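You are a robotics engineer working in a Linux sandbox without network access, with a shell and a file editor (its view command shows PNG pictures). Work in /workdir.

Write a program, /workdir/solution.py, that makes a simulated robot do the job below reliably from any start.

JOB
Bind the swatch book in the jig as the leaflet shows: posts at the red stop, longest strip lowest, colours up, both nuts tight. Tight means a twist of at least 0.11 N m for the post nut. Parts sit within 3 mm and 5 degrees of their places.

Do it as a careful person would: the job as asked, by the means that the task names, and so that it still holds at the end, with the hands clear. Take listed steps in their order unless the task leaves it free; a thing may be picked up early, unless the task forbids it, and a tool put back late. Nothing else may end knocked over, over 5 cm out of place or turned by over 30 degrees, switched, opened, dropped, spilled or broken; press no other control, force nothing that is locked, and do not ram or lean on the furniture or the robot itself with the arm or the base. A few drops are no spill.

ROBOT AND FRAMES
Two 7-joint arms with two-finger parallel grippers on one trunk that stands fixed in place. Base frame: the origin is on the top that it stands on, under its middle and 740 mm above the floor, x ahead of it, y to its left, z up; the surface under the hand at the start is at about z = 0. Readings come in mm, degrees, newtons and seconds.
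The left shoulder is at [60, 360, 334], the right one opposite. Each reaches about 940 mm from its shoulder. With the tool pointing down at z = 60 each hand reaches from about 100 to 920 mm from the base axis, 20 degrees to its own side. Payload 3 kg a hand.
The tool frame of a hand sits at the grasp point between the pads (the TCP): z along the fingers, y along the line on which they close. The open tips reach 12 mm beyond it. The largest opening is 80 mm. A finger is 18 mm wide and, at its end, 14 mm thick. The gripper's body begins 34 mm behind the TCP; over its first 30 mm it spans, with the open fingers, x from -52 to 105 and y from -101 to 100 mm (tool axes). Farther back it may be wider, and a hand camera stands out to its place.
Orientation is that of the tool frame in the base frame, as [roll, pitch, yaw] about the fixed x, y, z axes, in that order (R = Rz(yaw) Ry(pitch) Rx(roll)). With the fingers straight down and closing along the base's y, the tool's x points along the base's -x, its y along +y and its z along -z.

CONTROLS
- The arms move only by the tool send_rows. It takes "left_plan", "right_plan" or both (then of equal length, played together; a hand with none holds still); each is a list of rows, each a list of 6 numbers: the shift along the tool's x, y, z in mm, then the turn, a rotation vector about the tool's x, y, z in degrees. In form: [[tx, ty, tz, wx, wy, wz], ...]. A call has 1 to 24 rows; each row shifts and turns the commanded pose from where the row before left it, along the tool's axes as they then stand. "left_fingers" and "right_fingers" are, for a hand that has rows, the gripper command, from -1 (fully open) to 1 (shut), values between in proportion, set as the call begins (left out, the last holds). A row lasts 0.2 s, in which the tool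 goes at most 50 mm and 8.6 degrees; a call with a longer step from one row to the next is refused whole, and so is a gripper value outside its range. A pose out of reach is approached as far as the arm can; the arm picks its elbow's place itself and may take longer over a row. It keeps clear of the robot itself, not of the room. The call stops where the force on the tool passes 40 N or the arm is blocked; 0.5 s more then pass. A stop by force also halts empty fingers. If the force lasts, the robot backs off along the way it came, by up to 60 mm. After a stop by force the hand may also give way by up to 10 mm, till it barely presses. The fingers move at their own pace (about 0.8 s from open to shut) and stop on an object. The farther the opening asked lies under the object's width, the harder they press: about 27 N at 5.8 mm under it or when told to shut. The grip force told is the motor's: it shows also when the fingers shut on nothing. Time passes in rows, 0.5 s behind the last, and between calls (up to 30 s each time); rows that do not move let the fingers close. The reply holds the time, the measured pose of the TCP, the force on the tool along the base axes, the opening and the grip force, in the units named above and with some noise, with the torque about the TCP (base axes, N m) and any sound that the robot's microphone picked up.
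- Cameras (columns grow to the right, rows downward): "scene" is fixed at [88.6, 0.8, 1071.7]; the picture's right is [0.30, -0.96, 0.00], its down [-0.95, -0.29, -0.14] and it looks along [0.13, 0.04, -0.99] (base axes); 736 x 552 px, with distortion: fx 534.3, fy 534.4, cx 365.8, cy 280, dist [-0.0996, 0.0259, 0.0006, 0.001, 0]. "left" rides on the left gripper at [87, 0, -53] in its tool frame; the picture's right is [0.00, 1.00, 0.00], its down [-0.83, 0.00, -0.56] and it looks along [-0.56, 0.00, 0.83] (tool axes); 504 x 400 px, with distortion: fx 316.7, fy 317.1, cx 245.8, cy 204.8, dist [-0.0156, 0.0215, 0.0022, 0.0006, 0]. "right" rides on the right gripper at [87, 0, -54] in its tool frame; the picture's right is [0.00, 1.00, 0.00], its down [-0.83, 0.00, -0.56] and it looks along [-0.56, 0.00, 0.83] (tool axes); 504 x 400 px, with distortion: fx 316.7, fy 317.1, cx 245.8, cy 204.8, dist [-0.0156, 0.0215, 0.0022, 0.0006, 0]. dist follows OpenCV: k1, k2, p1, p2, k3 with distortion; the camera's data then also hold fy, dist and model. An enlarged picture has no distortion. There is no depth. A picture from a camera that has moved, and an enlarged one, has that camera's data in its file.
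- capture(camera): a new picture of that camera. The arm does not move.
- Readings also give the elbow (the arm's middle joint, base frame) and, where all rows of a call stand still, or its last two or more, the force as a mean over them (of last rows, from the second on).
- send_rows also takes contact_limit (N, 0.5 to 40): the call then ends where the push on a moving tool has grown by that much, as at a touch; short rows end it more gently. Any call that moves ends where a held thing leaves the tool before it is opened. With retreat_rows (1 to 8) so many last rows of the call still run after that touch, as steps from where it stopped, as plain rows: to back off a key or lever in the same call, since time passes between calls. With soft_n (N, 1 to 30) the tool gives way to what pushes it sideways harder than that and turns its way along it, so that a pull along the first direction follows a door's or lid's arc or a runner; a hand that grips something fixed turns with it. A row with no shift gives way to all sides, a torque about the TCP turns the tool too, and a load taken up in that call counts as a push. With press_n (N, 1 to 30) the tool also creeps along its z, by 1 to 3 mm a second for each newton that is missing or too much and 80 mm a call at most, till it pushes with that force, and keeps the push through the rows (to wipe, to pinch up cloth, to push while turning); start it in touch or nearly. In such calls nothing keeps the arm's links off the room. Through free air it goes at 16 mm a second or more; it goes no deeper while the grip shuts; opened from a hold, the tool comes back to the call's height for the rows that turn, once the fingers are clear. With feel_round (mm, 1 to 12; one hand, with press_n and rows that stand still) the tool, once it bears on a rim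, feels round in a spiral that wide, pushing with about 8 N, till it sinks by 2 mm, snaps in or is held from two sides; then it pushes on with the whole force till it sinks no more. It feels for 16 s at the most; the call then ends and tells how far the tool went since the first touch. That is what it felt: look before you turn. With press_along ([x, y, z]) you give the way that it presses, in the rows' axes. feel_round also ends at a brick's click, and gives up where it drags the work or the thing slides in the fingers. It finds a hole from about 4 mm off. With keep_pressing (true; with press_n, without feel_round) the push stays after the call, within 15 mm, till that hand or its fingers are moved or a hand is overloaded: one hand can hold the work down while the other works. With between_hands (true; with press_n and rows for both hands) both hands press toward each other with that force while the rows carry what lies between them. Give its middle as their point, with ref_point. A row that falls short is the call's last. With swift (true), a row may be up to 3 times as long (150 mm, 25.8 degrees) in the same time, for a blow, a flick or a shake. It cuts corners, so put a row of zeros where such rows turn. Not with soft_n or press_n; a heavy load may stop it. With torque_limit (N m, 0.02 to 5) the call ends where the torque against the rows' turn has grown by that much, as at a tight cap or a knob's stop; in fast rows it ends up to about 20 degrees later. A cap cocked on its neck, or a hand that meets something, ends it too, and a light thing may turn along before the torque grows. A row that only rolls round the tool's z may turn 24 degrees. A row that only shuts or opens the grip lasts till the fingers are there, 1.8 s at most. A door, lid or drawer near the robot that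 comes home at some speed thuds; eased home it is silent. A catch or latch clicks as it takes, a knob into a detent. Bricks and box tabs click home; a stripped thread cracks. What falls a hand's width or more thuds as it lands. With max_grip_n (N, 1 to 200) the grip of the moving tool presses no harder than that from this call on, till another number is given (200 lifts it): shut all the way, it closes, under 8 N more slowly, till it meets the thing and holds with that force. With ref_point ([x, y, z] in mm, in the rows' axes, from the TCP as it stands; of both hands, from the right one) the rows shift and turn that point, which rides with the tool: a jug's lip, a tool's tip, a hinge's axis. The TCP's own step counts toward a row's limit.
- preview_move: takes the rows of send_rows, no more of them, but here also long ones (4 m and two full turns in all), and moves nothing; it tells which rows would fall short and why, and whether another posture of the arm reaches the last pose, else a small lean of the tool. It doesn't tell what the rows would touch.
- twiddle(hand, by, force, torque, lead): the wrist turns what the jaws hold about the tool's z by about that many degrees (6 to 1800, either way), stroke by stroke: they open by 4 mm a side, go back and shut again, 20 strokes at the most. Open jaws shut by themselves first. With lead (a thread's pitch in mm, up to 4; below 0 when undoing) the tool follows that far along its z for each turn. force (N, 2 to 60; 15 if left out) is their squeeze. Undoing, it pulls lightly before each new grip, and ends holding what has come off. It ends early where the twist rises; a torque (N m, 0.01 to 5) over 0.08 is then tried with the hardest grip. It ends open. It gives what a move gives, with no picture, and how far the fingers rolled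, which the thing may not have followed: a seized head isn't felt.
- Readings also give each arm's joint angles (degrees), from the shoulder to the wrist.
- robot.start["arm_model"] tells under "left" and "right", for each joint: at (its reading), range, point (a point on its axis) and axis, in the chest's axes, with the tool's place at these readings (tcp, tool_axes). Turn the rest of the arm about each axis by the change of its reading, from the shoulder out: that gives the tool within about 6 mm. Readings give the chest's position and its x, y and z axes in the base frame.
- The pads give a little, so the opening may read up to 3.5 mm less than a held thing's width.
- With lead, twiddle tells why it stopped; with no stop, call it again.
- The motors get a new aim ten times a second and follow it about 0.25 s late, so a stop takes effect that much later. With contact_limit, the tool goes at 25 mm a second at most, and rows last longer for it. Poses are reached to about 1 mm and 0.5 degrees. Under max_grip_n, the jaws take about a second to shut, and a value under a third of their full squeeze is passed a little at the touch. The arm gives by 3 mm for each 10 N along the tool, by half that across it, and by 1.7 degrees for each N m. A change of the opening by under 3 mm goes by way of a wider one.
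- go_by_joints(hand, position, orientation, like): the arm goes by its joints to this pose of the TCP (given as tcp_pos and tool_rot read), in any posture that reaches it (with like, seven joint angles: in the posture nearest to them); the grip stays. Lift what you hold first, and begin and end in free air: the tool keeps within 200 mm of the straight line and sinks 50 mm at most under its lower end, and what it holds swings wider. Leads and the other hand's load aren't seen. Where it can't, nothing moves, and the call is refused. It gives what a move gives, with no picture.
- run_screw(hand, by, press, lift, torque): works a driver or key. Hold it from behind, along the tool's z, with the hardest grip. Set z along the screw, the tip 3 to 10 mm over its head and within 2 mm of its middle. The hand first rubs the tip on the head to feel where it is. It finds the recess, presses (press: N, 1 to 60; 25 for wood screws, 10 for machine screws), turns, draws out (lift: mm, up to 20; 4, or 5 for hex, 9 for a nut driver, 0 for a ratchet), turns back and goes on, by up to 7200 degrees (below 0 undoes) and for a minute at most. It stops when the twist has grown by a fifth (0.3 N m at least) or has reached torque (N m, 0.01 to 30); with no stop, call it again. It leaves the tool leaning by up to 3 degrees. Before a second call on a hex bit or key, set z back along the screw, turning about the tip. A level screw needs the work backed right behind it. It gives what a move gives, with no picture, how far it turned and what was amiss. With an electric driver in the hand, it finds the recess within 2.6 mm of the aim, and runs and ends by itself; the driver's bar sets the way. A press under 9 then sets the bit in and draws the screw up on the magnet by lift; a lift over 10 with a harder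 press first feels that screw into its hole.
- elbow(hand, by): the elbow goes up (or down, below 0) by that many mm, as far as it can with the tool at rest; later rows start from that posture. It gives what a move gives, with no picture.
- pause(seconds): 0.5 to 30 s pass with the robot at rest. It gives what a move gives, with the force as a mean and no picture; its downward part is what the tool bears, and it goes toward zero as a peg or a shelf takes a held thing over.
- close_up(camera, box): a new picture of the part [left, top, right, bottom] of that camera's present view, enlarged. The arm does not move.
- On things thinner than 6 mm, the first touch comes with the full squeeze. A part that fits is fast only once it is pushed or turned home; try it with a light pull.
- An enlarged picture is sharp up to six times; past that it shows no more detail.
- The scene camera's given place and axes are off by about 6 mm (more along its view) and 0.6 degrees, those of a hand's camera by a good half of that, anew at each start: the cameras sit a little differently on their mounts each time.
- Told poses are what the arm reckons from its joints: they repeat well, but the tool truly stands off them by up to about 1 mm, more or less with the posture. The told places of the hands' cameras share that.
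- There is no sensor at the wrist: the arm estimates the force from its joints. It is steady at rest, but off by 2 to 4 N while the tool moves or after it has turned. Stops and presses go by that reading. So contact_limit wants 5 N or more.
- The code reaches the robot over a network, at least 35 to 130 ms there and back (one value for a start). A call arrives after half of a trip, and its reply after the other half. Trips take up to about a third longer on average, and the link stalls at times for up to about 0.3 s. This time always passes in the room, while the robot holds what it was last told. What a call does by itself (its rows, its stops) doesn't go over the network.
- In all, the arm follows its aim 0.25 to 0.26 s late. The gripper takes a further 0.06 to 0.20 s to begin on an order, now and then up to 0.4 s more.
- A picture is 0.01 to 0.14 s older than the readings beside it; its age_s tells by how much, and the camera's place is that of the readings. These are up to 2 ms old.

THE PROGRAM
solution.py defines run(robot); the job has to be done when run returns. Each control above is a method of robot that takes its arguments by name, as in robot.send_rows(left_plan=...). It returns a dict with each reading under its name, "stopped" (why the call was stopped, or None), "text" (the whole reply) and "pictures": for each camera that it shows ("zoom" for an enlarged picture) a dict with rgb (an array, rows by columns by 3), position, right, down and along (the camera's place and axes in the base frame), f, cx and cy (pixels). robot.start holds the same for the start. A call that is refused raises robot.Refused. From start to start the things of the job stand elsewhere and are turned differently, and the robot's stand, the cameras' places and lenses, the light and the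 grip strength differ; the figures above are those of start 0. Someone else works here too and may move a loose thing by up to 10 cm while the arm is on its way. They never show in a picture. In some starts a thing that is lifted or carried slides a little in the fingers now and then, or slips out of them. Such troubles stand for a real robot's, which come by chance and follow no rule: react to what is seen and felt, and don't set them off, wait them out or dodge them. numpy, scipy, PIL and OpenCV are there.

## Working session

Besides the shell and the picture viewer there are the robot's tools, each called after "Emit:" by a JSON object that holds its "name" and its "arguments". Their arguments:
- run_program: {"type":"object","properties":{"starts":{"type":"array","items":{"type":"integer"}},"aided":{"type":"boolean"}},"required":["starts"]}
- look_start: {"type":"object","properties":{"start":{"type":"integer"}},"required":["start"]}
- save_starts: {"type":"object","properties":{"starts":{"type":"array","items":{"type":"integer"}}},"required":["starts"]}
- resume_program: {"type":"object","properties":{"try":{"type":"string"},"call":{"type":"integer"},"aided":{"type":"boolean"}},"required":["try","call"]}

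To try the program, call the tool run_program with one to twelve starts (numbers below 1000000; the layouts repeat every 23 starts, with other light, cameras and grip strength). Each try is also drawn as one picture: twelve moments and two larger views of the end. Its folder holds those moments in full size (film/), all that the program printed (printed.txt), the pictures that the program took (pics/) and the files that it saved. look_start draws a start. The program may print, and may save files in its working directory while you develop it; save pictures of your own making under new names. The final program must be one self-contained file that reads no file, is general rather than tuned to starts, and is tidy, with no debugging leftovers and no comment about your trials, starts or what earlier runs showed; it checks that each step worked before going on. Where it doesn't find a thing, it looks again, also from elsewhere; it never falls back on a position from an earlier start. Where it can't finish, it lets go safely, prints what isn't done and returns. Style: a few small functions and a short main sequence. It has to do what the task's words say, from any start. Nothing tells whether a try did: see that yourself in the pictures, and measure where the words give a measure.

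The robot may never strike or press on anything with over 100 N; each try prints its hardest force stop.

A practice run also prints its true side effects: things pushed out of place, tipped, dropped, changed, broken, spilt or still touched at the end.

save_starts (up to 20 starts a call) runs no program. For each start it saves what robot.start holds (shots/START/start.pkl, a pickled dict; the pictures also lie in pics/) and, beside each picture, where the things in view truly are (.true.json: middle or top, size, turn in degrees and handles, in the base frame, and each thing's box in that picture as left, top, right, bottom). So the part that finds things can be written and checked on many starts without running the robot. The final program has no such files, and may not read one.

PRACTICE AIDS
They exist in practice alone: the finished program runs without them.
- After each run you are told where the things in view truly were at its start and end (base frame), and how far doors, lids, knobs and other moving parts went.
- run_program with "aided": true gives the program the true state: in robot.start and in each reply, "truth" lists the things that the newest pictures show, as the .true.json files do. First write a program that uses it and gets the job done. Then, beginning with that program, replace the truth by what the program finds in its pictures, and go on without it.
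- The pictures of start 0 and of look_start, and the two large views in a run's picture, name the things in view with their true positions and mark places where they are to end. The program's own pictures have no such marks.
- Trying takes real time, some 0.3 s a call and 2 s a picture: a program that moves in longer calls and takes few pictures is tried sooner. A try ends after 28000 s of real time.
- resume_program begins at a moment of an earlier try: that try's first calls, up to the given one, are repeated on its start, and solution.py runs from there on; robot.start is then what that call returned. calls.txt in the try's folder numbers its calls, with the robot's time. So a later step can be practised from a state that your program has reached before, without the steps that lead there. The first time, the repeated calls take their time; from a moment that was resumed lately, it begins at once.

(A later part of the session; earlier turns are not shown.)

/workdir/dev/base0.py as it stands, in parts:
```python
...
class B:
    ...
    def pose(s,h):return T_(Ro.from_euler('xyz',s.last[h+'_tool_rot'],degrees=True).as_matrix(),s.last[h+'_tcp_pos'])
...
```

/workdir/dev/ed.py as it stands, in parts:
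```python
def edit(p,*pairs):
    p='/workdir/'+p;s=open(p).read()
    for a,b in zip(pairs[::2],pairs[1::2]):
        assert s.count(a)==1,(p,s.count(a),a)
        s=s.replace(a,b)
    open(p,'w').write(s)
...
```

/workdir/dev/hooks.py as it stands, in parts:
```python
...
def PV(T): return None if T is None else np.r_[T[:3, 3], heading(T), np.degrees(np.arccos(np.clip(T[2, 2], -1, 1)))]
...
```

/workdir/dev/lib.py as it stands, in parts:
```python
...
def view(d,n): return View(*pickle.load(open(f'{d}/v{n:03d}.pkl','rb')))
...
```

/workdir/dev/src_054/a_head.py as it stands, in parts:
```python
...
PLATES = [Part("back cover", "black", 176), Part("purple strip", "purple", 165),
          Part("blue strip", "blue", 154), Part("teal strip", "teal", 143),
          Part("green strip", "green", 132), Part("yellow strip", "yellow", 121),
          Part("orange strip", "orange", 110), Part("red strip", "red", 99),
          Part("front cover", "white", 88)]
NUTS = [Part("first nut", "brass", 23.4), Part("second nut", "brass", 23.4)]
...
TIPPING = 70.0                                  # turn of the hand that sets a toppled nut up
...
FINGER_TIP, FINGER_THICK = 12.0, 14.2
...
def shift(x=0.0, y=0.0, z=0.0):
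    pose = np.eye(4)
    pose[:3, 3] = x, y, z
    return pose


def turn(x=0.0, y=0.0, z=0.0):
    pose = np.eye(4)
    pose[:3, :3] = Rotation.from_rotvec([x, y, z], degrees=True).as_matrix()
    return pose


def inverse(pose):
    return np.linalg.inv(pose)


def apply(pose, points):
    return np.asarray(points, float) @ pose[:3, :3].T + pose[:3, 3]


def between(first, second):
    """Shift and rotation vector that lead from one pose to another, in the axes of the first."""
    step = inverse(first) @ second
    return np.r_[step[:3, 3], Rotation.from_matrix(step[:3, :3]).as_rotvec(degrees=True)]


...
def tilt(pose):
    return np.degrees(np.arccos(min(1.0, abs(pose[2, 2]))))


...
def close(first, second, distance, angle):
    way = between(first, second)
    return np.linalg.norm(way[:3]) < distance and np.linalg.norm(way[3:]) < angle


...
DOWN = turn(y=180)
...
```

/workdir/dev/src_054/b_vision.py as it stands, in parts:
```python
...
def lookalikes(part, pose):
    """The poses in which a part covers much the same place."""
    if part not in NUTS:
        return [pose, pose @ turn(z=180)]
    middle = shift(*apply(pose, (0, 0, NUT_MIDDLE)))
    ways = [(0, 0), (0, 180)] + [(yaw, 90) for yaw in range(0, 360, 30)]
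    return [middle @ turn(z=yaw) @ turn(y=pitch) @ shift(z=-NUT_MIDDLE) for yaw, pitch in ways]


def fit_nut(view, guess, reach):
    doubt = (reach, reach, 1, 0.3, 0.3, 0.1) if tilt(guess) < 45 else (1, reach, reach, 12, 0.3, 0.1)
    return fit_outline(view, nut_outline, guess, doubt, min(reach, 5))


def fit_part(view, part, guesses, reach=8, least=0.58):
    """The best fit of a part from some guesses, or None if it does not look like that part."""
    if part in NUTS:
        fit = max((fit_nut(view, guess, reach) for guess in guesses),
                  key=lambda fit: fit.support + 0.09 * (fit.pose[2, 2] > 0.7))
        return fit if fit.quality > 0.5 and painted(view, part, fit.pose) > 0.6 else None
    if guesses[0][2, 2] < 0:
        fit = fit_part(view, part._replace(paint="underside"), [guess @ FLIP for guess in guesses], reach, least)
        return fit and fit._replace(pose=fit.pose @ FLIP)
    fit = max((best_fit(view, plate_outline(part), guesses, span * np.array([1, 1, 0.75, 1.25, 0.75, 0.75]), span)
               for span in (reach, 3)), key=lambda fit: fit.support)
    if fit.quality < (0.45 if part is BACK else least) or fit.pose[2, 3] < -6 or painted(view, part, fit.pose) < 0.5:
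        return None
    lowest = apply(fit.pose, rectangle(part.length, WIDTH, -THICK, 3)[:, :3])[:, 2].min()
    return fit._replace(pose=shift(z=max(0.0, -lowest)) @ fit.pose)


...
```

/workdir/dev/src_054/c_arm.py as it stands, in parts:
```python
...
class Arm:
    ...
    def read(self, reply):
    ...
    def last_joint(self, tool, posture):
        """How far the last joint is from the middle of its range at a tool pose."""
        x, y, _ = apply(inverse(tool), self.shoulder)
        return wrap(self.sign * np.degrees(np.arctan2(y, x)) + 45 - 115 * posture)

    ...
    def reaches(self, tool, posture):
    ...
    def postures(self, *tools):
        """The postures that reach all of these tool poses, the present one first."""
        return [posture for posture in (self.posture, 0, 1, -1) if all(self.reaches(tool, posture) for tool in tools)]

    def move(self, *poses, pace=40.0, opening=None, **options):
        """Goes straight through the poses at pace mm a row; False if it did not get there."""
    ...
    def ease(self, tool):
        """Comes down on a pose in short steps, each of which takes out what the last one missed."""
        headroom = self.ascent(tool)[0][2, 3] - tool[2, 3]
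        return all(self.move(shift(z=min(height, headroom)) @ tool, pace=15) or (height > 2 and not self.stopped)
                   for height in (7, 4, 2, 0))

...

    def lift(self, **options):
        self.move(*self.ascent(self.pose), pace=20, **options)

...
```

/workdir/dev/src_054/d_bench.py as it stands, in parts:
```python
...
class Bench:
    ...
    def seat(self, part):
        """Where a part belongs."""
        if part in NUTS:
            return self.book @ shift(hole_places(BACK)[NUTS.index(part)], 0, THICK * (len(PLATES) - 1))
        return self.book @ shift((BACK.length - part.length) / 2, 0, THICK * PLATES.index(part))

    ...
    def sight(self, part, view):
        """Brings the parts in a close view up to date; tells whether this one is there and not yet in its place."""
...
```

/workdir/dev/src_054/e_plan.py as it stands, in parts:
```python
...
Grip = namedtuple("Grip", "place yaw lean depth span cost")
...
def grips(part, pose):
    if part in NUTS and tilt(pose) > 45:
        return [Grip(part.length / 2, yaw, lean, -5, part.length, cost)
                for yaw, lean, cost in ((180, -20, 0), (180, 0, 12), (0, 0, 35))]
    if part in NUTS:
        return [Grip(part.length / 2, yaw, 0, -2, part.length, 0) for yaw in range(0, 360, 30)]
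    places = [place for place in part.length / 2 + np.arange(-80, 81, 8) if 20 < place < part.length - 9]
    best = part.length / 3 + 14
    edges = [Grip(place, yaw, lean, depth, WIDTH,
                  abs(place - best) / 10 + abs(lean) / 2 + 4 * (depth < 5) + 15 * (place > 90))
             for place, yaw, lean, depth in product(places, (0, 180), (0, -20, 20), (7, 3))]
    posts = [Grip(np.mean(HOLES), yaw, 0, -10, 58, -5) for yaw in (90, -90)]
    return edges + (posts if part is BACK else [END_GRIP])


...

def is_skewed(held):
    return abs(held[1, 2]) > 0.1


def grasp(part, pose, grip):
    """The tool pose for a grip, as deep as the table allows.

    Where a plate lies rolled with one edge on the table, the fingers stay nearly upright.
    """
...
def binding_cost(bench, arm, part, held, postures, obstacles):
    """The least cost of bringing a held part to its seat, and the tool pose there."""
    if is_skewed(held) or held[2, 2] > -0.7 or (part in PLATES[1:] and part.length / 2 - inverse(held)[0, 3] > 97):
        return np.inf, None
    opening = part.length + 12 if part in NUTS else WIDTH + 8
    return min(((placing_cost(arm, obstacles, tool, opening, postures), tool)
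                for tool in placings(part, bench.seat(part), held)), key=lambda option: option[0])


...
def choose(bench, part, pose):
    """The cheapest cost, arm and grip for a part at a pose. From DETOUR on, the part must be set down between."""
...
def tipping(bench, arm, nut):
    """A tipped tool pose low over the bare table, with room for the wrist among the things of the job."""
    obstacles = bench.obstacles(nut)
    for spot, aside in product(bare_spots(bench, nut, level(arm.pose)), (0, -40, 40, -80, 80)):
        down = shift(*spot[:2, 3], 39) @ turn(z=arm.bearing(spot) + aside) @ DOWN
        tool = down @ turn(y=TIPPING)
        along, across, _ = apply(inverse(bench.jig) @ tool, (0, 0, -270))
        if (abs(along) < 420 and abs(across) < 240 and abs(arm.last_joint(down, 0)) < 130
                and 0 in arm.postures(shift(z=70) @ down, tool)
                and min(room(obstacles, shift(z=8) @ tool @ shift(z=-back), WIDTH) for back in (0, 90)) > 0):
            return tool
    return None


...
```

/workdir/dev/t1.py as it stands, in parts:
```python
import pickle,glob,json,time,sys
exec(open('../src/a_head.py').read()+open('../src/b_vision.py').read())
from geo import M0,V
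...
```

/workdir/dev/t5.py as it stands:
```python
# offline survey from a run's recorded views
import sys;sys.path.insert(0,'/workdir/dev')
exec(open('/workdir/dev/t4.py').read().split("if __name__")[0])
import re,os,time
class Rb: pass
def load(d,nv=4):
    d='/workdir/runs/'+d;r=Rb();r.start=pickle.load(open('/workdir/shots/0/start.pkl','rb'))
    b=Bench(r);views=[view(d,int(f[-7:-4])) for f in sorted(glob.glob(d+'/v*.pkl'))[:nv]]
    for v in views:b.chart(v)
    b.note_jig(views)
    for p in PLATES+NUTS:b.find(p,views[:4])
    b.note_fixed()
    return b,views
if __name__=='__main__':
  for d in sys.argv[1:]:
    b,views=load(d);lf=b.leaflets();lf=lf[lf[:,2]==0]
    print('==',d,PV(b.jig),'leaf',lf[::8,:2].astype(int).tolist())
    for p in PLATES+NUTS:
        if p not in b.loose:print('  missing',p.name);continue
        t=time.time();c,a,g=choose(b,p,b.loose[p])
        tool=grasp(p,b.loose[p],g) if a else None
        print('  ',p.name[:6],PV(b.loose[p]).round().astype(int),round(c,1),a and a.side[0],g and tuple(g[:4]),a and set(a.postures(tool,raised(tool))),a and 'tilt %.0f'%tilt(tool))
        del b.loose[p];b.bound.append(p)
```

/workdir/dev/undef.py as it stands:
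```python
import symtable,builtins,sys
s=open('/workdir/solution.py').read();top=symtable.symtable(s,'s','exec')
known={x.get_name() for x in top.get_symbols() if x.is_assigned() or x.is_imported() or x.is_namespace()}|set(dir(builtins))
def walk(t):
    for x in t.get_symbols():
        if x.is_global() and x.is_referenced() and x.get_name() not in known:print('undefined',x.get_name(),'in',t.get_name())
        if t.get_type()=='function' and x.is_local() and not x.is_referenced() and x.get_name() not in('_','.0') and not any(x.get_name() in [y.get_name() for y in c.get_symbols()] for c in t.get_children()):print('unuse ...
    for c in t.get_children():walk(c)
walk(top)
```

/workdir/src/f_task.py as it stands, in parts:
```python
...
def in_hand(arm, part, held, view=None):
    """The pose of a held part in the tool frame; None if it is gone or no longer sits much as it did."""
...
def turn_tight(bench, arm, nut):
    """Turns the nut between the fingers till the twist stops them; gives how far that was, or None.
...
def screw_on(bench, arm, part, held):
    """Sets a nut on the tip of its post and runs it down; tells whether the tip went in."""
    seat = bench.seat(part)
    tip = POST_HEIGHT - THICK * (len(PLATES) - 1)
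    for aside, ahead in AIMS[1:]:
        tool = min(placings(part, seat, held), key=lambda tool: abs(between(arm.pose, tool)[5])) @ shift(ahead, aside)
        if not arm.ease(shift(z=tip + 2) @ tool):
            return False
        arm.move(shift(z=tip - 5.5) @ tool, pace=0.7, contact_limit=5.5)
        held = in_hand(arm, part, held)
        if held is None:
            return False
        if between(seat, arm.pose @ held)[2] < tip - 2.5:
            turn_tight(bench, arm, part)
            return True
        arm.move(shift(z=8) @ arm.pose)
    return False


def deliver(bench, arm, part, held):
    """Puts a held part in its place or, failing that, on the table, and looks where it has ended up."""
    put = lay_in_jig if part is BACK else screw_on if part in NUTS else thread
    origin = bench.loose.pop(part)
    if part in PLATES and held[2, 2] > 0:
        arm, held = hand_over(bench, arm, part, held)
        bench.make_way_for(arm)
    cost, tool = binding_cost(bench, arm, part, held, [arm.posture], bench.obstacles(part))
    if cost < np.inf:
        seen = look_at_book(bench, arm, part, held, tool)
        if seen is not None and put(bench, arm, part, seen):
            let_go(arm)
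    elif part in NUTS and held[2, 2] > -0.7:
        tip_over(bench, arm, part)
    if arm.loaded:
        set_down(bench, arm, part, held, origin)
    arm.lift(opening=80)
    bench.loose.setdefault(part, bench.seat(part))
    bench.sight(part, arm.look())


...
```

```bash
cd /workdir; python - <<'E'
import sys; sys.path.insert(0,'dev'); from ed import edit
edit('src/b_vision.py',
'''    ways = [(0, 0), (0, 180)] + [(yaw, 90) for yaw in range(0, 360, 30)]
''','''    ways = [(0, 0), (0, 180), *product(range(0, 360, 30), (90, 70))]
''',
'''    doubt = (reach, reach, 1, 0.3, 0.3, 0.1) if tilt(guess) < 45 else (1, reach, reach, 12, 0.3, 0.1)
''','''    """A nut stands, lies flat or, propped up by something, leans by an angle that has to be found."""
    leaning = 0.3 if tilt(guess) > 85 else 9
    doubt = (reach, reach, 1, 0.3, 0.3, 0.1) if tilt(guess) < 45 else (1, reach, reach, 12, leaning, 0.1)
''',
'''key=lambda fit: fit.support + 0.09 * (fit.pose[2, 2] > 0.7))''','''key=lambda fit: fit.support + 0.09 * (fit.pose[2, 2] > 0.9) - 0.04 * (20 < tilt(fit.pose) < 85))''')
edit('src/e_plan.py',
'''        return [Grip(part.length / 2, yaw, lean, -5, part.length, cost)
                for yaw, lean, cost in ((180, -20, 0), (180, 0, 12), (0, 0, 35))]
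    if part in NUTS:
        return [Grip(part.length / 2, yaw, 0, -2, part.length, 0) for yaw in range(0, 360, 30)]
''','''        return [Grip(part.length / 2, yaw, lean, -5, part.length, cost)
                for yaw, lean, cost in ((180, TIPPING - tilt(pose), 0), (180, 0, 12), (0, 0, 35))]
    if part in NUTS:
        return [Grip(part.length / 2, yaw, 0, -5, part.length, 0) for yaw in range(0, 360, 30)]
''',
'''def is_skewed(held):
    return abs(held[1, 2]) > 0.1
''','''def is_skewed(held):
    return abs(held[1, 2]) > 0.1


def is_top_up(part, held):
    """Whether a held part has its top towards the hand; a nut must be in line with the tool, to be turned."""
    return held[2, 2] < (-0.95 if part in NUTS else -0.7)
''',
'''    if is_skewed(held) or held[2, 2] > -0.7 or (part in PLATES[1:] and part.length / 2 - inverse(held)[0, 3] > 97):
''','''    far_from_holes = part in PLATES[1:] and part.length / 2 - inverse(held)[0, 3] > 97
    if is_skewed(held) or far_from_holes or not is_top_up(part, held):
''',
'''        if (abs(along) < 420 and abs(across) < 240 and abs(arm.last_joint(down, 0)) < 130
                and 0 in arm.postures(shift(z=70) @ down, tool)
''','''        if (abs(along) < 420 and abs(across) < 240 and close(spot, bench.jig, 340, 181)
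                and abs(arm.last_joint(down, 0)) < 130 and 0 in arm.postures(shift(z=70) @ down, tool)
''')
edit('src/c_arm.py',
'''    def lift(self, **options):
''','''    def leaning_out(self, pose):
        """A pose tipped about the finger tips, away from the arm's column, as far as it is too high to reach."""
        x, y = pose[:2, 3] - self.shoulder[:2]
        radius, tips = np.hypot(x, y), shift(*apply(pose, (0, 0, FINGER_TIP + 5)))
        angle = max(0.0, pose[2, 3] + 100 - radius) / 2.2
        return tips @ turn(-y * angle / radius, x * angle / radius) @ inverse(tips) @ pose

    def lift(self, **options):
''')
edit('src/f_task.py',
'''        if not arm.ease(shift(z=tip + 2) @ tool):
            return False
        arm.move(shift(z=tip - 5.5) @ tool, pace=0.7, contact_limit=5.5)
        held = in_hand(arm, part, held)
        if held is None:
            return False
        if between(seat, arm.pose @ held)[2] < tip - 2.5:
            turn_tight(bench, arm, part)
            return True
        arm.move(shift(z=8) @ arm.pose)
''','''        if arm.ease(arm.leaning_out(shift(z=tip + 2) @ tool)):
            arm.move(shift(z=tip - 5.5) @ tool, pace=0.7, contact_limit=5.5)
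        held = in_hand(arm, part, held)
        if held is None:
            return False
        if close(seat, arm.pose @ held, tip - 2.3, 181):
            turn_tight(bench, arm, part)
            return True
        arm.move(arm.leaning_out(shift(z=6) @ arm.pose))
''',
'''    elif part in NUTS and held[2, 2] > -0.7:
''','''    elif part in NUTS and not is_top_up(part, held):
''')
E
grep -h -B1 -A1 "screw_on<deliver" runs/054_start{36,41,43,45,62,63}/log.txt runs/044_*/log.txt | grep "FIT" | cut -c1-90 | head -40
```

```text
[388 623s]   FIT fit_part view 388 [ 270.79   71.79   48.78 -120.1     0.1 ] q 0.80 moved 
[423 822s]   FIT fit_part view 423 [269.71  19.98  48.75 -29.8    0.12] q 0.81 moved [ 0.4
[368 571s]   FIT fit_part view 368 [ 269.72  371.46   48.94 -150.2     0.23] q 0.88 moved 
[452 896s]   FIT fit_part view 452 [269.69 319.5   48.7  150.     0.22] q 0.82 moved [-0.4
[658 1190s]   FIT fit_part view 658 [270.42 472.51  48.86  89.5    0.1 ] q 0.82 moved [ 0.
[742 1525s]   FIT fit_part view 742 [270.82 420.53  48.9   -0.6    0.15] q 0.73 moved [ 0.
[387 611s]   FIT fit_part view 387 [ 269.8   471.65   48.77 -180.      0.34] q 0.81 moved 
[516 1010s]   FIT fit_part view 516 [ 271.19  419.75   48.35 -119.5     0.1 ] q 0.77 moved
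[329 518s]   FIT fit_part view 329 [ 271.81  371.51   48.86 -150.2     0.01] q 0.68 moved 
[413 852s]   FIT fit_part view 413 [270.25 318.69  48.71 119.8    0.22] q 0.72 moved [-0.2
[342 534s]   FIT fit_part view 342 [270.76 471.04  48.61 -90.3    0.09] q 0.65 moved [ 0.0
[415 838s]   FIT fit_part view 415 [271.36 419.25  48.37   0.     0.15] q 0.65 moved [ 0.3
[323 510s]   FIT fit_part view 323 [269.24 371.58  49.33 149.9    0.21] q 0.80 moved [-0.0
[406 830s]   FIT fit_part view 406 [269.29 320.85  53.61 150.     0.28] q 0.69 moved [ 0.3
[413 837s]   FIT fit_part view 413 [271.69 319.77  49.09 149.9    0.33] q 0.82 moved [ 0.0
[465 779s]   FIT fit_part view 465 [271.35 471.44  48.77 -90.     0.3 ] q 0.88 moved [ 0.0
[549 1113s]   FIT fit_part view 549 [271.31 419.84  48.78 179.9    0.13] q 0.88 moved [-0.
[356 540s]   FIT fit_part view 356 [ 271.49  371.6    48.79 -179.6     0.22] q 0.79 moved 
[440 868s]   FIT fit_part view 440 [271.44 319.46  48.6  150.3    0.11] q 0.83 moved [-0.2
[359 555s]   FIT fit_part view 359 [270.69 471.55  49.33  89.9    0.3 ] q 0.86 moved [ 0.0
[441 880s]   FIT fit_part view 441 [270.41 419.68  49.32 120.     0.32] q 0.86 moved [-0.0
[344 563s]   FIT fit_part view 344 [270.71 172.01  49.16 179.9    0.49] q 0.86 moved [-0.1
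[376 752s]   FIT fit_part view 376 [ 270.01  120.29   49.21 -180.      0.01] q 0.83 moved 
[342 530s]   FIT fit_part view 342 [ 270.12   71.99   49.03 -119.8     0.11] q 0.80 moved 
[377 727s]   FIT fit_part view 377 [270.83  19.27  49.16  -0.     0.11] q 0.80 moved [ 0.3
[343 528s]   FIT fit_part view 343 [ 269.77   71.81   49.16 -148.9     0.21] q 0.76 moved 
[375 724s]   FIT fit_part view 375 [ 270.01   20.17   49.22 -179.1     0.01] q 0.83 moved 
[522 896s]   FIT fit_part view 522 [219.75 421.57  49.13 119.6    0.28] q 0.75 moved [-0.0
```

```bash
cd /workdir; sed -i 's/if close(seat, arm.pose @ held, tip - 2.3, 181):/if close(seat, arm.pose @ held, tip - 2, 181):/' src/f_task.py; grep -n "tip - 2\|leaning_out\|is_top_up" src/*.py; dev/mkd.sh; python dev/undef.py | grep undefined; awk 'length>120' src/*.py
cat > /tmp/c1.py <<'E'
exec(open('/workdir/dev/t5.py').read().split("if __name__=='__main__':\n  for")[0])
b,views=load('054_start101',5)
a=b.arms[0]
for p in ((220.5,370.6,72),(220,422,72),(270,371,72)):
    T=a.leaning_out(shift(*p)@turn(z=30+180)@DOWN);print(PV(T),apply(T,(0,0,-200)).round(),a.reaches(T,-1))
for p in PLATES:b.loose.pop(p,None);b.bound.append(p)
for n in NUTS:
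    t=time.time();print(n.name,PV(b.loose[n]),choose(b,n,b.loose[n]),time.time()-t)
    print(PV(tipping(b,a,n)))
    b.loose.pop(n);b.bound.append(n)
b,views=load('054_start67',5)
for p in PLATES:b.loose.pop(p,None);b.bound.append(p)
n=NUTS[0]
for k in (355,374,437,453):
    b.loose[n]=b.seat(n);t=time.time()
    r=b.sight(n,view('/workdir/runs/054_start67',k));print(k,r,r and PV(b.loose[n]),r and choose(b,n,b.loose[n]),time.time()-t)
E
python /tmp/c1.py
```

```text
src/c_arm.py:128:    def leaning_out(self, pose):
src/e_plan.py:55:def is_top_up(part, held):
src/e_plan.py:97:    if is_skewed(held) or far_from_holes or not is_top_up(part, held):
src/f_task.py:271:        if arm.ease(arm.leaning_out(shift(z=tip + 2) @ tool)):
src/f_task.py:276:        if close(seat, arm.pose @ held, tip - 2, 181):
src/f_task.py:279:        arm.move(arm.leaning_out(shift(z=6) @ arm.pose))
src/f_task.py:295:    elif part in NUTS and not is_top_up(part, held):
undefined _CALLER in _note
[ 222.   370.7   71.9 -150.1    5.1] [240. 372. 271.] True
[ 220.   422.    72.  -150.     0.2] [221. 422. 272.] True
[ 270.  371.   72. -150.    0.] [270. 371. 272.] True
first nut [441.  114.9  -0.   -0.    0. ] (np.float64(17.347207012933637), <__main__.Arm object at 0x7fa0804ec1a0>, Grip(place=11.7, yaw=0, lean=0, depth=-5, span=23.4, cost=0)) 0.07399606704711914
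[380.  340.   39.  -83.5  70. ]
second nut [329.5 124.7   0.1   0.    0. ] (np.float64(11.563796606759277), <__main__.Arm object at 0x7fa0804ec1a0>, Grip(place=11.7, yaw=0, lean=0, depth=-5, span=23.4, cost=0)) 0.07068085670471191
[380.  340.   39.  -83.5  70. ]
355 True [351.  390.9   7.9 -12.   65.6] (np.float64(67.47980230005108), <__main__.Arm object at 0x7fa0808ef110>, Grip(place=11.7, yaw=180, lean=np.float64(4.396253855442708), depth=-5, span=23.4, cost=0)) 3.200338125228882
374 True [348.9 391.7   5.9 -11.2  72.1] (np.float64(70.58110470617481), <__main__.Arm object at 0x7fa0808ef110>, Grip(place=11.7, yaw=180, lean=np.float64(-2.0716947047016845), depth=-5, span=23.4, cost=0)) 2.0305399894714355
437 True [352.1 392.4   6.5 -20.3  67.6] (np.float64(68.01430189446006), <__main__.Arm object at 0x7fa0808ef110>, Grip(place=11.7, yaw=180, lean=np.float64(2.445016174353384), depth=-5, span=23.4, cost=0)) 4.276163339614868
453 True [351.2 390.8   7.7 -10.6  65.8] (np.float64(67.38999757537275), <__main__.Arm object at 0x7fa0808ef110>, Grip(place=11.7, yaw=180, lean=np.float64(4.242287427556633), depth=-5, span=23.4, cost=0)) 2.371640920639038
```

Emit:
{"name": "run_program", "arguments": {"starts": [124,90,48,49,50,51,53,54,56,57]}}

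```text
start 124: the program ran to its end; ended at 2276 s after 949 calls; force stops 0; side effects: none; picture: runs/055_start124/film.png
truly, at the start (base frame, mm): back cover middle [353.0, 261.0, 28.0], turned -60.0 degrees; colour strip middle [182.0, -58.0, 12.0], turned 11.0 degrees; colour strip middle [181.0, 735.0, 12.0], turned 3.0 degrees; colour strip middle [220.0, 575.0, 14.0], turned 0.0 degrees; colour strip middle [216.0, 644.0, 14.0], turned -2.0 degrees; colour strip middle [216.0, 131.0, 14.0], turned -2.0 degrees; colour strip middle [220.0, 50.0, 14.0], turned 0.0 degrees; colour strip middle [220.0, 500.0, 14.0], turned 0.0 degrees; front cover middle [83.0, 243.0, 2.0], turned 6.0 degrees; post nut middle [330.0, 130.0, 12.0], turned 137.0 degrees; post nut middle [444.0, 116.0, 12.0], turned 131.0 degrees; green ink can middle [585.0, 20.0, 46.0], turned -87.0 degrees; orange ink can middle [595.0, -115.0, 46.0], turned -80.0 degrees; leaflet middle [562.0, 361.0, 133.0], turned -90.0 degrees; keeper bar middle [285.0, -160.0, 15.0], turned 0.0 degrees
truly, at the end (base frame, mm): back cover middle [220.0, 349.0, 35.0], turned -90.0 degrees; colour strip middle [220.0, 354.0, 22.0], turned -90.0 degrees; colour strip middle [220.0, 360.0, 24.0], turned -90.0 degrees; colour strip middle [220.0, 365.0, 27.0], turned -90.0 degrees; colour strip middle [220.0, 371.0, 30.0], turned -90.0 degrees; colour strip middle [220.0, 377.0, 33.0], turned -90.0 degrees; colour strip middle [220.0, 382.0, 36.0], turned -90.0 degrees; colour strip middle [220.0, 387.0, 39.0], turned -90.0 degrees; front cover middle [220.0, 393.0, 42.0], turned -90.0 degrees; post nut middle [220.0, 369.0, 60.0], turned -26.0 degrees; post nut middle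 [220.0, 421.0, 55.0], turned -96.0 degrees; rubber wheel middle [353.0, -641.0, 22.0], turned -90.0 degrees; brush wheel middle [353.0, -561.0, 22.0], turned -90.0 degrees; leaflet middle [554.0, -440.0, 133.0], turned -90.0 degrees
Stopped at: second nut (I could not bring it to its place). Not done: second nut, tightening the nuts.

start 90: the program ran to its end; ended at 1281 s after 520 calls; force stops 0; side effects: none; picture: runs/055_start90/film.png
truly, at the start (base frame, mm): back cover middle [392.0, 454.0, 31.0], turned -115.0 degrees; colour strip middle [355.0, 32.0, 9.0], turned 0.0 degrees; colour strip middle [200.0, 792.0, 9.0], turned 1.0 degrees; colour strip middle [242.0, 628.0, 13.0], turned 0.0 degrees; colour strip middle [270.0, 700.0, 14.0], turned 0.0 degrees; colour strip middle [270.0, 175.0, 14.0], turned 0.0 degrees; colour strip middle [270.0, 100.0, 14.0], turned 0.0 degrees; colour strip middle [187.0, 525.0, 2.0], turned 31.0 degrees; front cover middle [270.0, 250.0, 14.0], turned 0.0 degrees; post nut middle [361.0, 239.0, 12.0], turned 14.0 degrees; post nut middle [445.0, 134.0, 12.0], turned 13.0 degrees; green ink can middle [635.0, 70.0, 46.0], turned -87.0 degrees; orange ink can middle [645.0, -65.0, 46.0], turned -80.0 degrees; leaflet middle [585.0, 423.0, 133.0], turned -89.0 degrees; keeper bar middle [335.0, -110.0, 15.0], turned 0.0 degrees; thumb nut middle [400.0, -190.0, 13.0], turned 180.0 degrees
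truly, at the end (base frame, mm): back cover middle [270.0, 399.0, 35.0], turned -90.0 degrees; colour strip middle [270.0, 404.0, 22.0], turned -89.0 degrees; colour strip middle [270.0, 410.0, 24.0], turned -89.0 degrees; colour strip middle [271.0, 416.0, 27.0], turned -90.0 degrees; colour strip middle [270.0, 421.0, 30.0], turned -90.0 degrees; colour strip middle [270.0, 426.0, 33.0], turned -90.0 degrees; colour strip middle [270.0, 432.0, 36.0], turned -91.0 degrees; colour strip middle [271.0, 437.0, 39.0], turned -90.0 degrees; front cover middle [270.0, 443.0, 42.0], turned -90.0 degrees; post nut middle [270.0, 471.0, 55.0], turned 112.0 degrees; post nut middle [270.0, 419.0, 55.0], turned 111.0 degrees; rubber wheel middle [403.0, -591.0, 22.0], turned -90.0 degrees; brush wheel middle [403.0, -511.0, 22.0], turned -90.0 degrees
The swatch book is bound.

start 48: the program ran to its end; ended at 1177 s after 461 calls; force stops 0; side effects: none; picture: runs/055_start48/film.png
truly, at the start (base frame, mm): back cover middle [389.0, 272.0, 28.0], turned 143.0 degrees; colour strip middle [321.0, -82.0, 11.0], turned -6.0 degrees; colour strip middle [276.0, 697.0, 14.0], turned -5.0 degrees; colour strip middle [237.0, 526.0, 12.0], turned -2.0 degrees; colour strip middle [270.0, 600.0, 14.0], turned 0.0 degrees; colour strip middle [270.0, 75.0, 14.0], turned 0.0 degrees; colour strip middle [270.0, 0.0, 14.0], turned 0.0 degrees; colour strip middle [277.0, 450.0, 14.0], turned -1.0 degrees; front cover middle [270.0, 150.0, 14.0], turned 0.0 degrees; post nut middle [359.0, 142.0, 12.0], turned 147.0 degrees; post nut middle [473.0, 70.0, 12.0], turned 55.0 degrees; green ink can middle [635.0, -30.0, 46.0], turned -87.0 degrees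; orange ink can middle [645.0, -165.0, 46.0], turned -80.0 degrees; leaflet middle [604.0, 300.0, 133.0], turned -90.0 degrees
truly, at the end (base frame, mm): back cover middle [270.0, 300.0, 35.0], turned -90.0 degrees; colour strip middle [270.0, 306.0, 22.0], turned -89.0 degrees; colour strip middle [270.0, 312.0, 24.0], turned -90.0 degrees; colour strip middle [271.0, 317.0, 27.0], turned -90.0 degrees; colour strip middle [270.0, 323.0, 30.0], turned -90.0 degrees; colour strip middle [270.0, 328.0, 33.0], turned -90.0 degrees; colour strip middle [270.0, 333.0, 36.0], turned -89.0 degrees; colour strip middle [270.0, 338.0, 39.0], turned -90.0 degrees; front cover middle [270.0, 345.0, 42.0], turned -90.0 degrees; post nut middle [270.0, 320.0, 55.0], turned 85.0 degrees; post nut middle [270.0, 372.0, 55.0], turned -116.0 degrees; rubber wheel middle [403.0, -691.0, 22.0], turned -90.0 degrees; brush wheel middle [403.0, -611.0, 22.0], turned -90.0 degrees
The swatch book is bound.

start 49: the program ran to its end; ended at 1745 s after 758 calls; force stops 2, the hardest at 40 N; side effects: none; picture: runs/055_start49/film.png
truly, at the start (base frame, mm): back cover middle [429.0, 599.0, 19.0], turned 88.0 degrees; colour strip middle [333.0, -13.0, 8.0], turned 19.0 degrees; colour strip middle [228.0, 805.0, 11.0], turned 8.0 degrees; colour strip middle [270.0, 625.0, 14.0], turned 0.0 degrees; colour strip middle [268.0, 711.0, 14.0], turned -1.0 degrees; colour strip middle [270.0, 175.0, 14.0], turned 0.0 degrees; colour strip middle [266.0, 109.0, 14.0], turned 0.0 degrees; colour strip middle [270.0, 550.0, 14.0], turned 0.0 degrees; front cover middle [383.0, 284.0, 2.0], turned 13.0 degrees; post nut middle [442.0, 203.0, 12.0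], turned -119.0 degrees; post nut middle [369.0, 143.0, 12.0], turned -21.0 degrees; green ink can middle [635.0, 70.0, 46.0], turned -87.0 degrees; orange ink can middle [645.0, -65.0, 46.0], turned -80.0 degrees; leaflet middle [590.0, 363.0, 133.0], turned -88.0 degrees; keeper bar middle [335.0, -110.0, 15.0], turned 0.0 degrees; thumb nut middle [400.0, -190.0, 13.0], turned 180.0 degrees
truly, at the end (base frame, mm): back cover middle [270.0, 400.0, 35.0], turned -90.0 degrees; colour strip middle [270.0, 405.0, 22.0], turned -90.0 degrees; colour strip middle [270.0, 411.0, 24.0], turned -90.0 degrees; colour strip middle [270.0, 416.0, 27.0], turned -90.0 degrees; colour strip middle [270.0, 422.0, 30.0], turned -90.0 degrees; colour strip middle [271.0, 427.0, 33.0], turned -90.0 degrees; colour strip middle [270.0, 433.0, 36.0], turned -90.0 degrees; colour strip middle [270.0, 438.0, 39.0], turned -89.0 degrees; front cover middle [270.0, 444.0, 42.0], turned -89.0 degrees; post nut middle [270.0, 472.0, 55.0], turned 27.0 degrees; post nut middle [270.0, 420.0, 55.0], turned -46.0 degrees; rubber wheel middle [403.0, -591.0, 22.0], turned -90.0 degrees; brush wheel middle [403.0, -511.0, 22.0], turned -90.0 degrees
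The swatch book is bound.

start 50: the program ran to its end; ended at 1245 s after 531 calls; force stops 0; side effects: none; picture: runs/055_start50/film.png
truly, at the start (base frame, mm): back cover middle [364.0, 453.0, 25.0], turned -104.0 degrees; colour strip middle [253.0, -108.0, 11.0], turned -10.0 degrees; colour strip middle [335.0, 700.0, 10.0], turned -12.0 degrees; colour strip middle [270.0, 525.0, 14.0], turned 0.0 degrees; colour strip middle [270.0, 600.0, 14.0], turned 0.0 degrees; colour strip middle [270.0, 75.0, 14.0], turned 0.0 degrees; colour strip middle [270.0, 0.0, 14.0], turned 0.0 degrees; colour strip middle [270.0, 450.0, 14.0], turned 0.0 degrees; front cover middle [274.0, 151.0, 14.0], turned 2.0 degrees; post nut middle [430.0, 171.0, 12.0], turned 143.0 degrees; post nut middle [384.0, 125.0, 12.0], turned -171.0 degrees; green ink can middle [635.0, -30.0, 46.0], turned -87.0 degrees; orange ink can middle [645.0, -165.0, 46.0], turned -80.0 degrees; leaflet middle [584.0, 340.0, 133.0], turned -91.0 degrees; keeper bar middle [335.0, -210.0, 15.0], turned 0.0 degrees
truly, at the end (base frame, mm): back cover middle [270.0, 300.0, 35.0], turned -90.0 degrees; colour strip middle [270.0, 306.0, 22.0], turned -90.0 degrees; colour strip middle [270.0, 312.0, 24.0], turned -90.0 degrees; colour strip middle [269.0, 318.0, 27.0], turned -90.0 degrees; colour strip middle [270.0, 322.0, 30.0], turned -90.0 degrees; colour strip middle [269.0, 327.0, 33.0], turned -90.0 degrees; colour strip middle [269.0, 333.0, 36.0], turned -90.0 degrees; colour strip middle [270.0, 338.0, 39.0], turned -90.0 degrees; front cover middle [270.0, 344.0, 42.0], turned -90.0 degrees; post nut middle [270.0, 320.0, 55.0], turned -93.0 degrees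; post nut middle [270.0, 372.0, 55.0], turned -17.0 degrees; rubber wheel middle [403.0, -691.0, 22.0], turned -90.0 degrees; brush wheel middle [403.0, -611.0, 22.0], turned -90.0 degrees
The swatch book is bound.

start 51: the program ran to its end; ended at 1087 s after 453 calls; force stops 2, the hardest at 40 N; side effects: none; picture: runs/055_start51/film.png
truly, at the start (base frame, mm): back cover middle [414.0, 214.0, 19.0], turned -60.0 degrees; colour strip middle [390.0, -400.0, 2.0], turned 7.0 degrees; colour strip middle [386.0, 372.0, 2.0], turned 0.0 degrees; colour strip middle [270.0, 225.0, 14.0], turned 0.0 degrees; colour strip middle [270.0, 300.0, 14.0], turned 0.0 degrees; colour strip middle [267.0, -221.0, 14.0], turned 1.0 degrees; colour strip middle [270.0, -300.0, 14.0], turned 0.0 degrees; colour strip middle [270.0, 150.0, 14.0], turned 0.0 degrees; front cover middle [154.0, -83.0, 2.0], turned 5.0 degrees; post nut middle [411.0, -188.0, 12.0], turned 4.0 degrees; post nut middle [467.0, -313.0, 12.0], turned 127.0 degrees; leaflet middle [606.0, -15.0, 133.0], turned -88.0 degrees; green ink can middle [635.0, -330.0, 46.0], turned -87.0 degrees; orange ink can middle [645.0, -465.0, 46.0], turned -80.0 degrees; keeper bar middle [335.0, -510.0, 15.0], turned 0.0 degrees
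truly, at the end (base frame, mm): back cover middle [270.0, -1.0, 35.0], turned -90.0 degrees; colour strip middle [269.0, 5.0, 22.0], turned -90.0 degrees; colour strip middle [270.0, 11.0, 24.0], turned -90.0 degrees; colour strip middle [269.0, 16.0, 27.0], turned -89.0 degrees; colour strip middle [270.0, 22.0, 30.0], turned -89.0 degrees; colour strip middle [269.0, 28.0, 33.0], turned -89.0 degrees; colour strip middle [269.0, 33.0, 36.0], turned -89.0 degrees; colour strip middle [269.0, 38.0, 39.0], turned -89.0 degrees; front cover middle [269.0, 44.0, 42.0], turned -90.0 degrees; post nut middle [270.0, 19.0, 55.0], turned -81.0 degrees; post nut middle [269.0, 71.0, 55.0], turned -102.0 degrees; plastic ball middle [197.0, -667.0, 16.0], turned -90.0 degrees; steel ball middle [197.0, -625.0, 16.0], turned -90.0 degrees; glass ball middle [197.0, -583.0, 16.0], turned -90.0 degrees; thumb nut middle [400.0, -658.0, 13.0], turned 180.0 degrees; thumb nut middle [400.0, -590.0, 13.0], turned 180.0 degrees
The swatch book is bound.

start 53: the program ran to its end; ended at 1177 s after 473 calls; force stops 0; side effects: none; picture: runs/055_start53/film.png
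truly, at the start (base frame, mm): back cover middle [411.0, 401.0, 19.0], turned -43.0 degrees; colour strip middle [192.0, -101.0, 9.0], turned 18.0 degrees; colour strip middle [229.0, 697.0, 11.0], turned 5.0 degrees; colour strip middle [272.0, 532.0, 14.0], turned 0.0 degrees; colour strip middle [270.0, 600.0, 14.0], turned 0.0 degrees; colour strip middle [270.0, 75.0, 14.0], turned 0.0 degrees; colour strip middle [264.0, 8.0, 14.0], turned -2.0 degrees; colour strip middle [258.0, 449.0, 14.0], turned 5.0 degrees; front cover middle [270.0, 150.0, 14.0], turned 0.0 degrees; post nut middle [409.0, 153.0, 12.0], turned 79.0 degrees; post nut middle [361.0, 169.0, 12.0], turned 136.0 degrees; green ink can middle [635.0, -30.0, 46.0], turned -87.0 degrees; leaflet middle [604.0, 300.0, 133.0], turned -90.0 degrees; orange ink can middle [645.0, -165.0, 46.0], turned -80.0 degrees; keeper bar middle [335.0, -210.0, 15.0], turned 0.0 degrees
truly, at the end (base frame, mm): back cover middle [270.0, 300.0, 35.0], turned -90.0 degrees; colour strip middle [270.0, 305.0, 22.0], turned -90.0 degrees; colour strip middle [270.0, 311.0, 24.0], turned -89.0 degrees; colour strip middle [270.0, 317.0, 27.0], turned -89.0 degrees; colour strip middle [270.0, 322.0, 30.0], turned -90.0 degrees; colour strip middle [270.0, 328.0, 33.0], turned -90.0 degrees; colour strip middle [270.0, 333.0, 36.0], turned -89.0 degrees; colour strip middle [270.0, 339.0, 39.0], turned -89.0 degrees; front cover middle [270.0, 344.0, 42.0], turned -89.0 degrees; post nut middle [270.0, 320.0, 55.0], turned 19.0 degrees; post nut middle [269.0, 372.0, 55.0], turned -179.0 degrees; rubber wheel middle [403.0, -691.0, 22.0], turned -90.0 degrees; brush wheel middle [403.0, -611.0, 22.0],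 turned -90.0 degrees
The swatch book is bound.

start 54: the program ran to its end; ended at 1245 s after 519 calls; force stops 0; side effects: none; picture: runs/055_start54/film.png
truly, at the start (base frame, mm): back cover middle [412.0, 556.0, 19.0], turned 40.0 degrees; colour strip middle [304.0, 17.0, 13.0], turned 3.0 degrees; colour strip middle [274.0, 766.0, 14.0], turned 0.0 degrees; colour strip middle [270.0, 625.0, 14.0], turned 0.0 degrees; colour strip middle [270.0, 700.0, 14.0], turned 0.0 degrees; colour strip middle [270.0, 175.0, 14.0], turned 0.0 degrees; colour strip middle [270.0, 100.0, 14.0], turned 0.0 degrees; colour strip middle [152.0, 491.0, 2.0], turned 0.0 degrees; front cover middle [270.0, 250.0, 14.0], turned 0.0 degrees; post nut middle [369.0, 296.0, 12.0], turned -6.0 degrees; post nut middle [433.0, 149.0, 12.0], turned 125.0 degrees; leaflet middle [604.0, 400.0, 133.0], turned -90.0 degrees; green ink can middle [635.0, 70.0, 46.0], turned -87.0 degrees; orange ink can middle [645.0, -65.0, 46.0], turned -80.0 degrees; keeper bar middle [335.0, -110.0, 15.0], turned 0.0 degrees; thumb nut middle [400.0, -190.0, 13.0], turned -180.0 degrees
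truly, at the end (base frame, mm): back cover middle [270.0, 399.0, 35.0], turned -90.0 degrees; colour strip middle [270.0, 405.0, 22.0], turned -89.0 degrees; colour strip middle [270.0, 410.0, 24.0], turned -89.0 degrees; colour strip middle [270.0, 415.0, 27.0], turned -89.0 degrees; colour strip middle [270.0, 421.0, 30.0], turned -89.0 degrees; colour strip middle [270.0, 426.0, 33.0], turned -89.0 degrees; colour strip middle [269.0, 432.0, 36.0], turned -89.0 degrees; colour strip middle [269.0, 437.0, 39.0], turned -90.0 degrees; front cover middle [269.0, 443.0, 42.0], turned -90.0 degrees; post nut middle [269.0, 471.0, 55.0], turned 58.0 degrees; post nut middle [270.0, 419.0, 55.0], turned -111.0 degrees; rubber wheel middle [403.0, -591.0, 22.0], turned -90.0 degrees; brush wheel middle [403.0, -511.0, 22.0], turned -90.0 degrees
The swatch book is bound.

start 56: the program ran to its end; ended at 939 s after 398 calls; force stops 1, the hardest at 40 N; side effects: none; picture: runs/055_start56/film.png
truly, at the start (base frame, mm): back cover middle [377.0, 216.0, 26.0], turned 110.0 degrees; colour strip middle [280.0, -308.0, 12.0], turned 14.0 degrees; colour strip middle [215.0, 515.0, 9.0], turned 2.0 degrees; colour strip middle [270.0, 325.0, 14.0], turned 0.0 degrees; colour strip middle [268.0, 406.0, 14.0], turned 2.0 degrees; colour strip middle [270.0, -125.0, 14.0], turned 0.0 degrees; colour strip middle [270.0, -200.0, 14.0], turned 0.0 degrees; colour strip middle [270.0, 250.0, 14.0], turned 0.0 degrees; front cover middle [276.0, -51.0, 14.0], turned -3.0 degrees; post nut middle [475.0, -154.0, 12.0], turned -64.0 degrees; post nut middle [417.0, -246.0, 12.0], turned -36.0 degrees; leaflet middle [583.0, 198.0, 133.0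], turned -96.0 degrees; green ink can middle [635.0, -230.0, 46.0], turned -87.0 degrees
truly, at the end (base frame, mm): back cover middle [270.0, 99.0, 35.0], turned -90.0 degrees; colour strip middle [269.0, 104.0, 22.0], turned -90.0 degrees; colour strip middle [270.0, 110.0, 24.0], turned -90.0 degrees; colour strip middle [270.0, 116.0, 27.0], turned -90.0 degrees; colour strip middle [270.0, 121.0, 30.0], turned -90.0 degrees; colour strip middle [269.0, 126.0, 33.0], turned -91.0 degrees; colour strip middle [270.0, 132.0, 36.0], turned -90.0 degrees; colour strip middle [270.0, 137.0, 39.0], turned -90.0 degrees; front cover middle [270.0, 143.0, 42.0], turned -90.0 degrees; post nut middle [270.0, 119.0, 55.0], turned 90.0 degrees; post nut middle [270.0, 171.0, 55.0], turned 94.0 degrees; thumb nut middle [400.0, -558.0, 13.0], turned -180.0 degrees; brush wheel middle [403.0, -811.0, 22.0], turned -90.0 degrees; thumb nut middle [400.0, -490.0, 13.0], turned -180.0 degrees; rubber wheel middle [403.0, -891.0, 22.0], turned -90.0 degrees; leaflet middle [604.0, -690.0, 133.0], turned -90.0 degrees
The swatch book is bound.

start 57: the program ran to its end; ended at 274 s after 263 calls; force stops 0; side effects: none; picture: runs/055_start57/film.png
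truly, at the start (base frame, mm): back cover middle [420.0, 159.0, 19.0], turned 128.0 degrees; colour strip middle [238.0, -410.0, 10.0], turned -9.0 degrees; colour strip middle [278.0, 370.0, 14.0], turned 2.0 degrees; colour strip middle [270.0, 225.0, 14.0], turned 0.0 degrees; colour strip middle [270.0, 300.0, 14.0], turned 0.0 degrees; colour strip middle [268.0, -219.0, 14.0], turned 2.0 degrees; colour strip middle [263.0, -297.0, 14.0], turned 0.0 degrees; colour strip middle [270.0, 150.0, 14.0], turned 0.0 degrees; front cover middle [270.0, -150.0, 14.0], turned 0.0 degrees; post nut middle [380.0, -213.0, 12.0], turned 144.0 degrees; post nut middle [420.0, -320.0, 12.0], turned 179.0 degrees; green ink can middle [635.0, -330.0, 46.0], turned -87.0 degrees; orange ink can middle [645.0, -465.0, 46.0], turned -80.0 degrees; leaflet middle [606.0, 38.0, 133.0], turned -91.0 degrees; keeper bar middle [335.0, -510.0, 15.0], turned 0.0 degrees
truly, at the end (base frame, mm): colour strip middle [238.0, -410.0, 10.0], turned -9.0 degrees; colour strip middle [268.0, -219.0, 14.0], turned 2.0 degrees; colour strip middle [263.0, -297.0, 14.0], turned 0.0 degrees; front cover middle [270.0, -150.0, 14.0], turned 0.0 degrees; post nut middle [420.0, -320.0, 12.0], turned 179.0 degrees; keeper bar middle [335.0, -510.0, 15.0], turned 0.0 degrees; glass ball middle [197.0, -583.0, 16.0], turned -90.0 degrees; steel ball middle [197.0, -625.0, 16.0], turned -90.0 degrees; thumb nut middle [400.0, -590.0, 13.0], turned -180.0 degrees; thumb nut middle [400.0, -658.0, 13.0], turned -180.0 degrees; green ink can middle [635.0, -330.0, 46.0], turned -87.0 degrees; orange ink can middle [645.0, -465.0, 46.0], turned -80.0 degrees
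Stopped at: purple strip (I could not bring it to its place). Not done: purple strip, blue strip, teal strip, green strip, yellow strip, orange strip, red strip, front cover, first nut, second nut, tightening the nuts.
```

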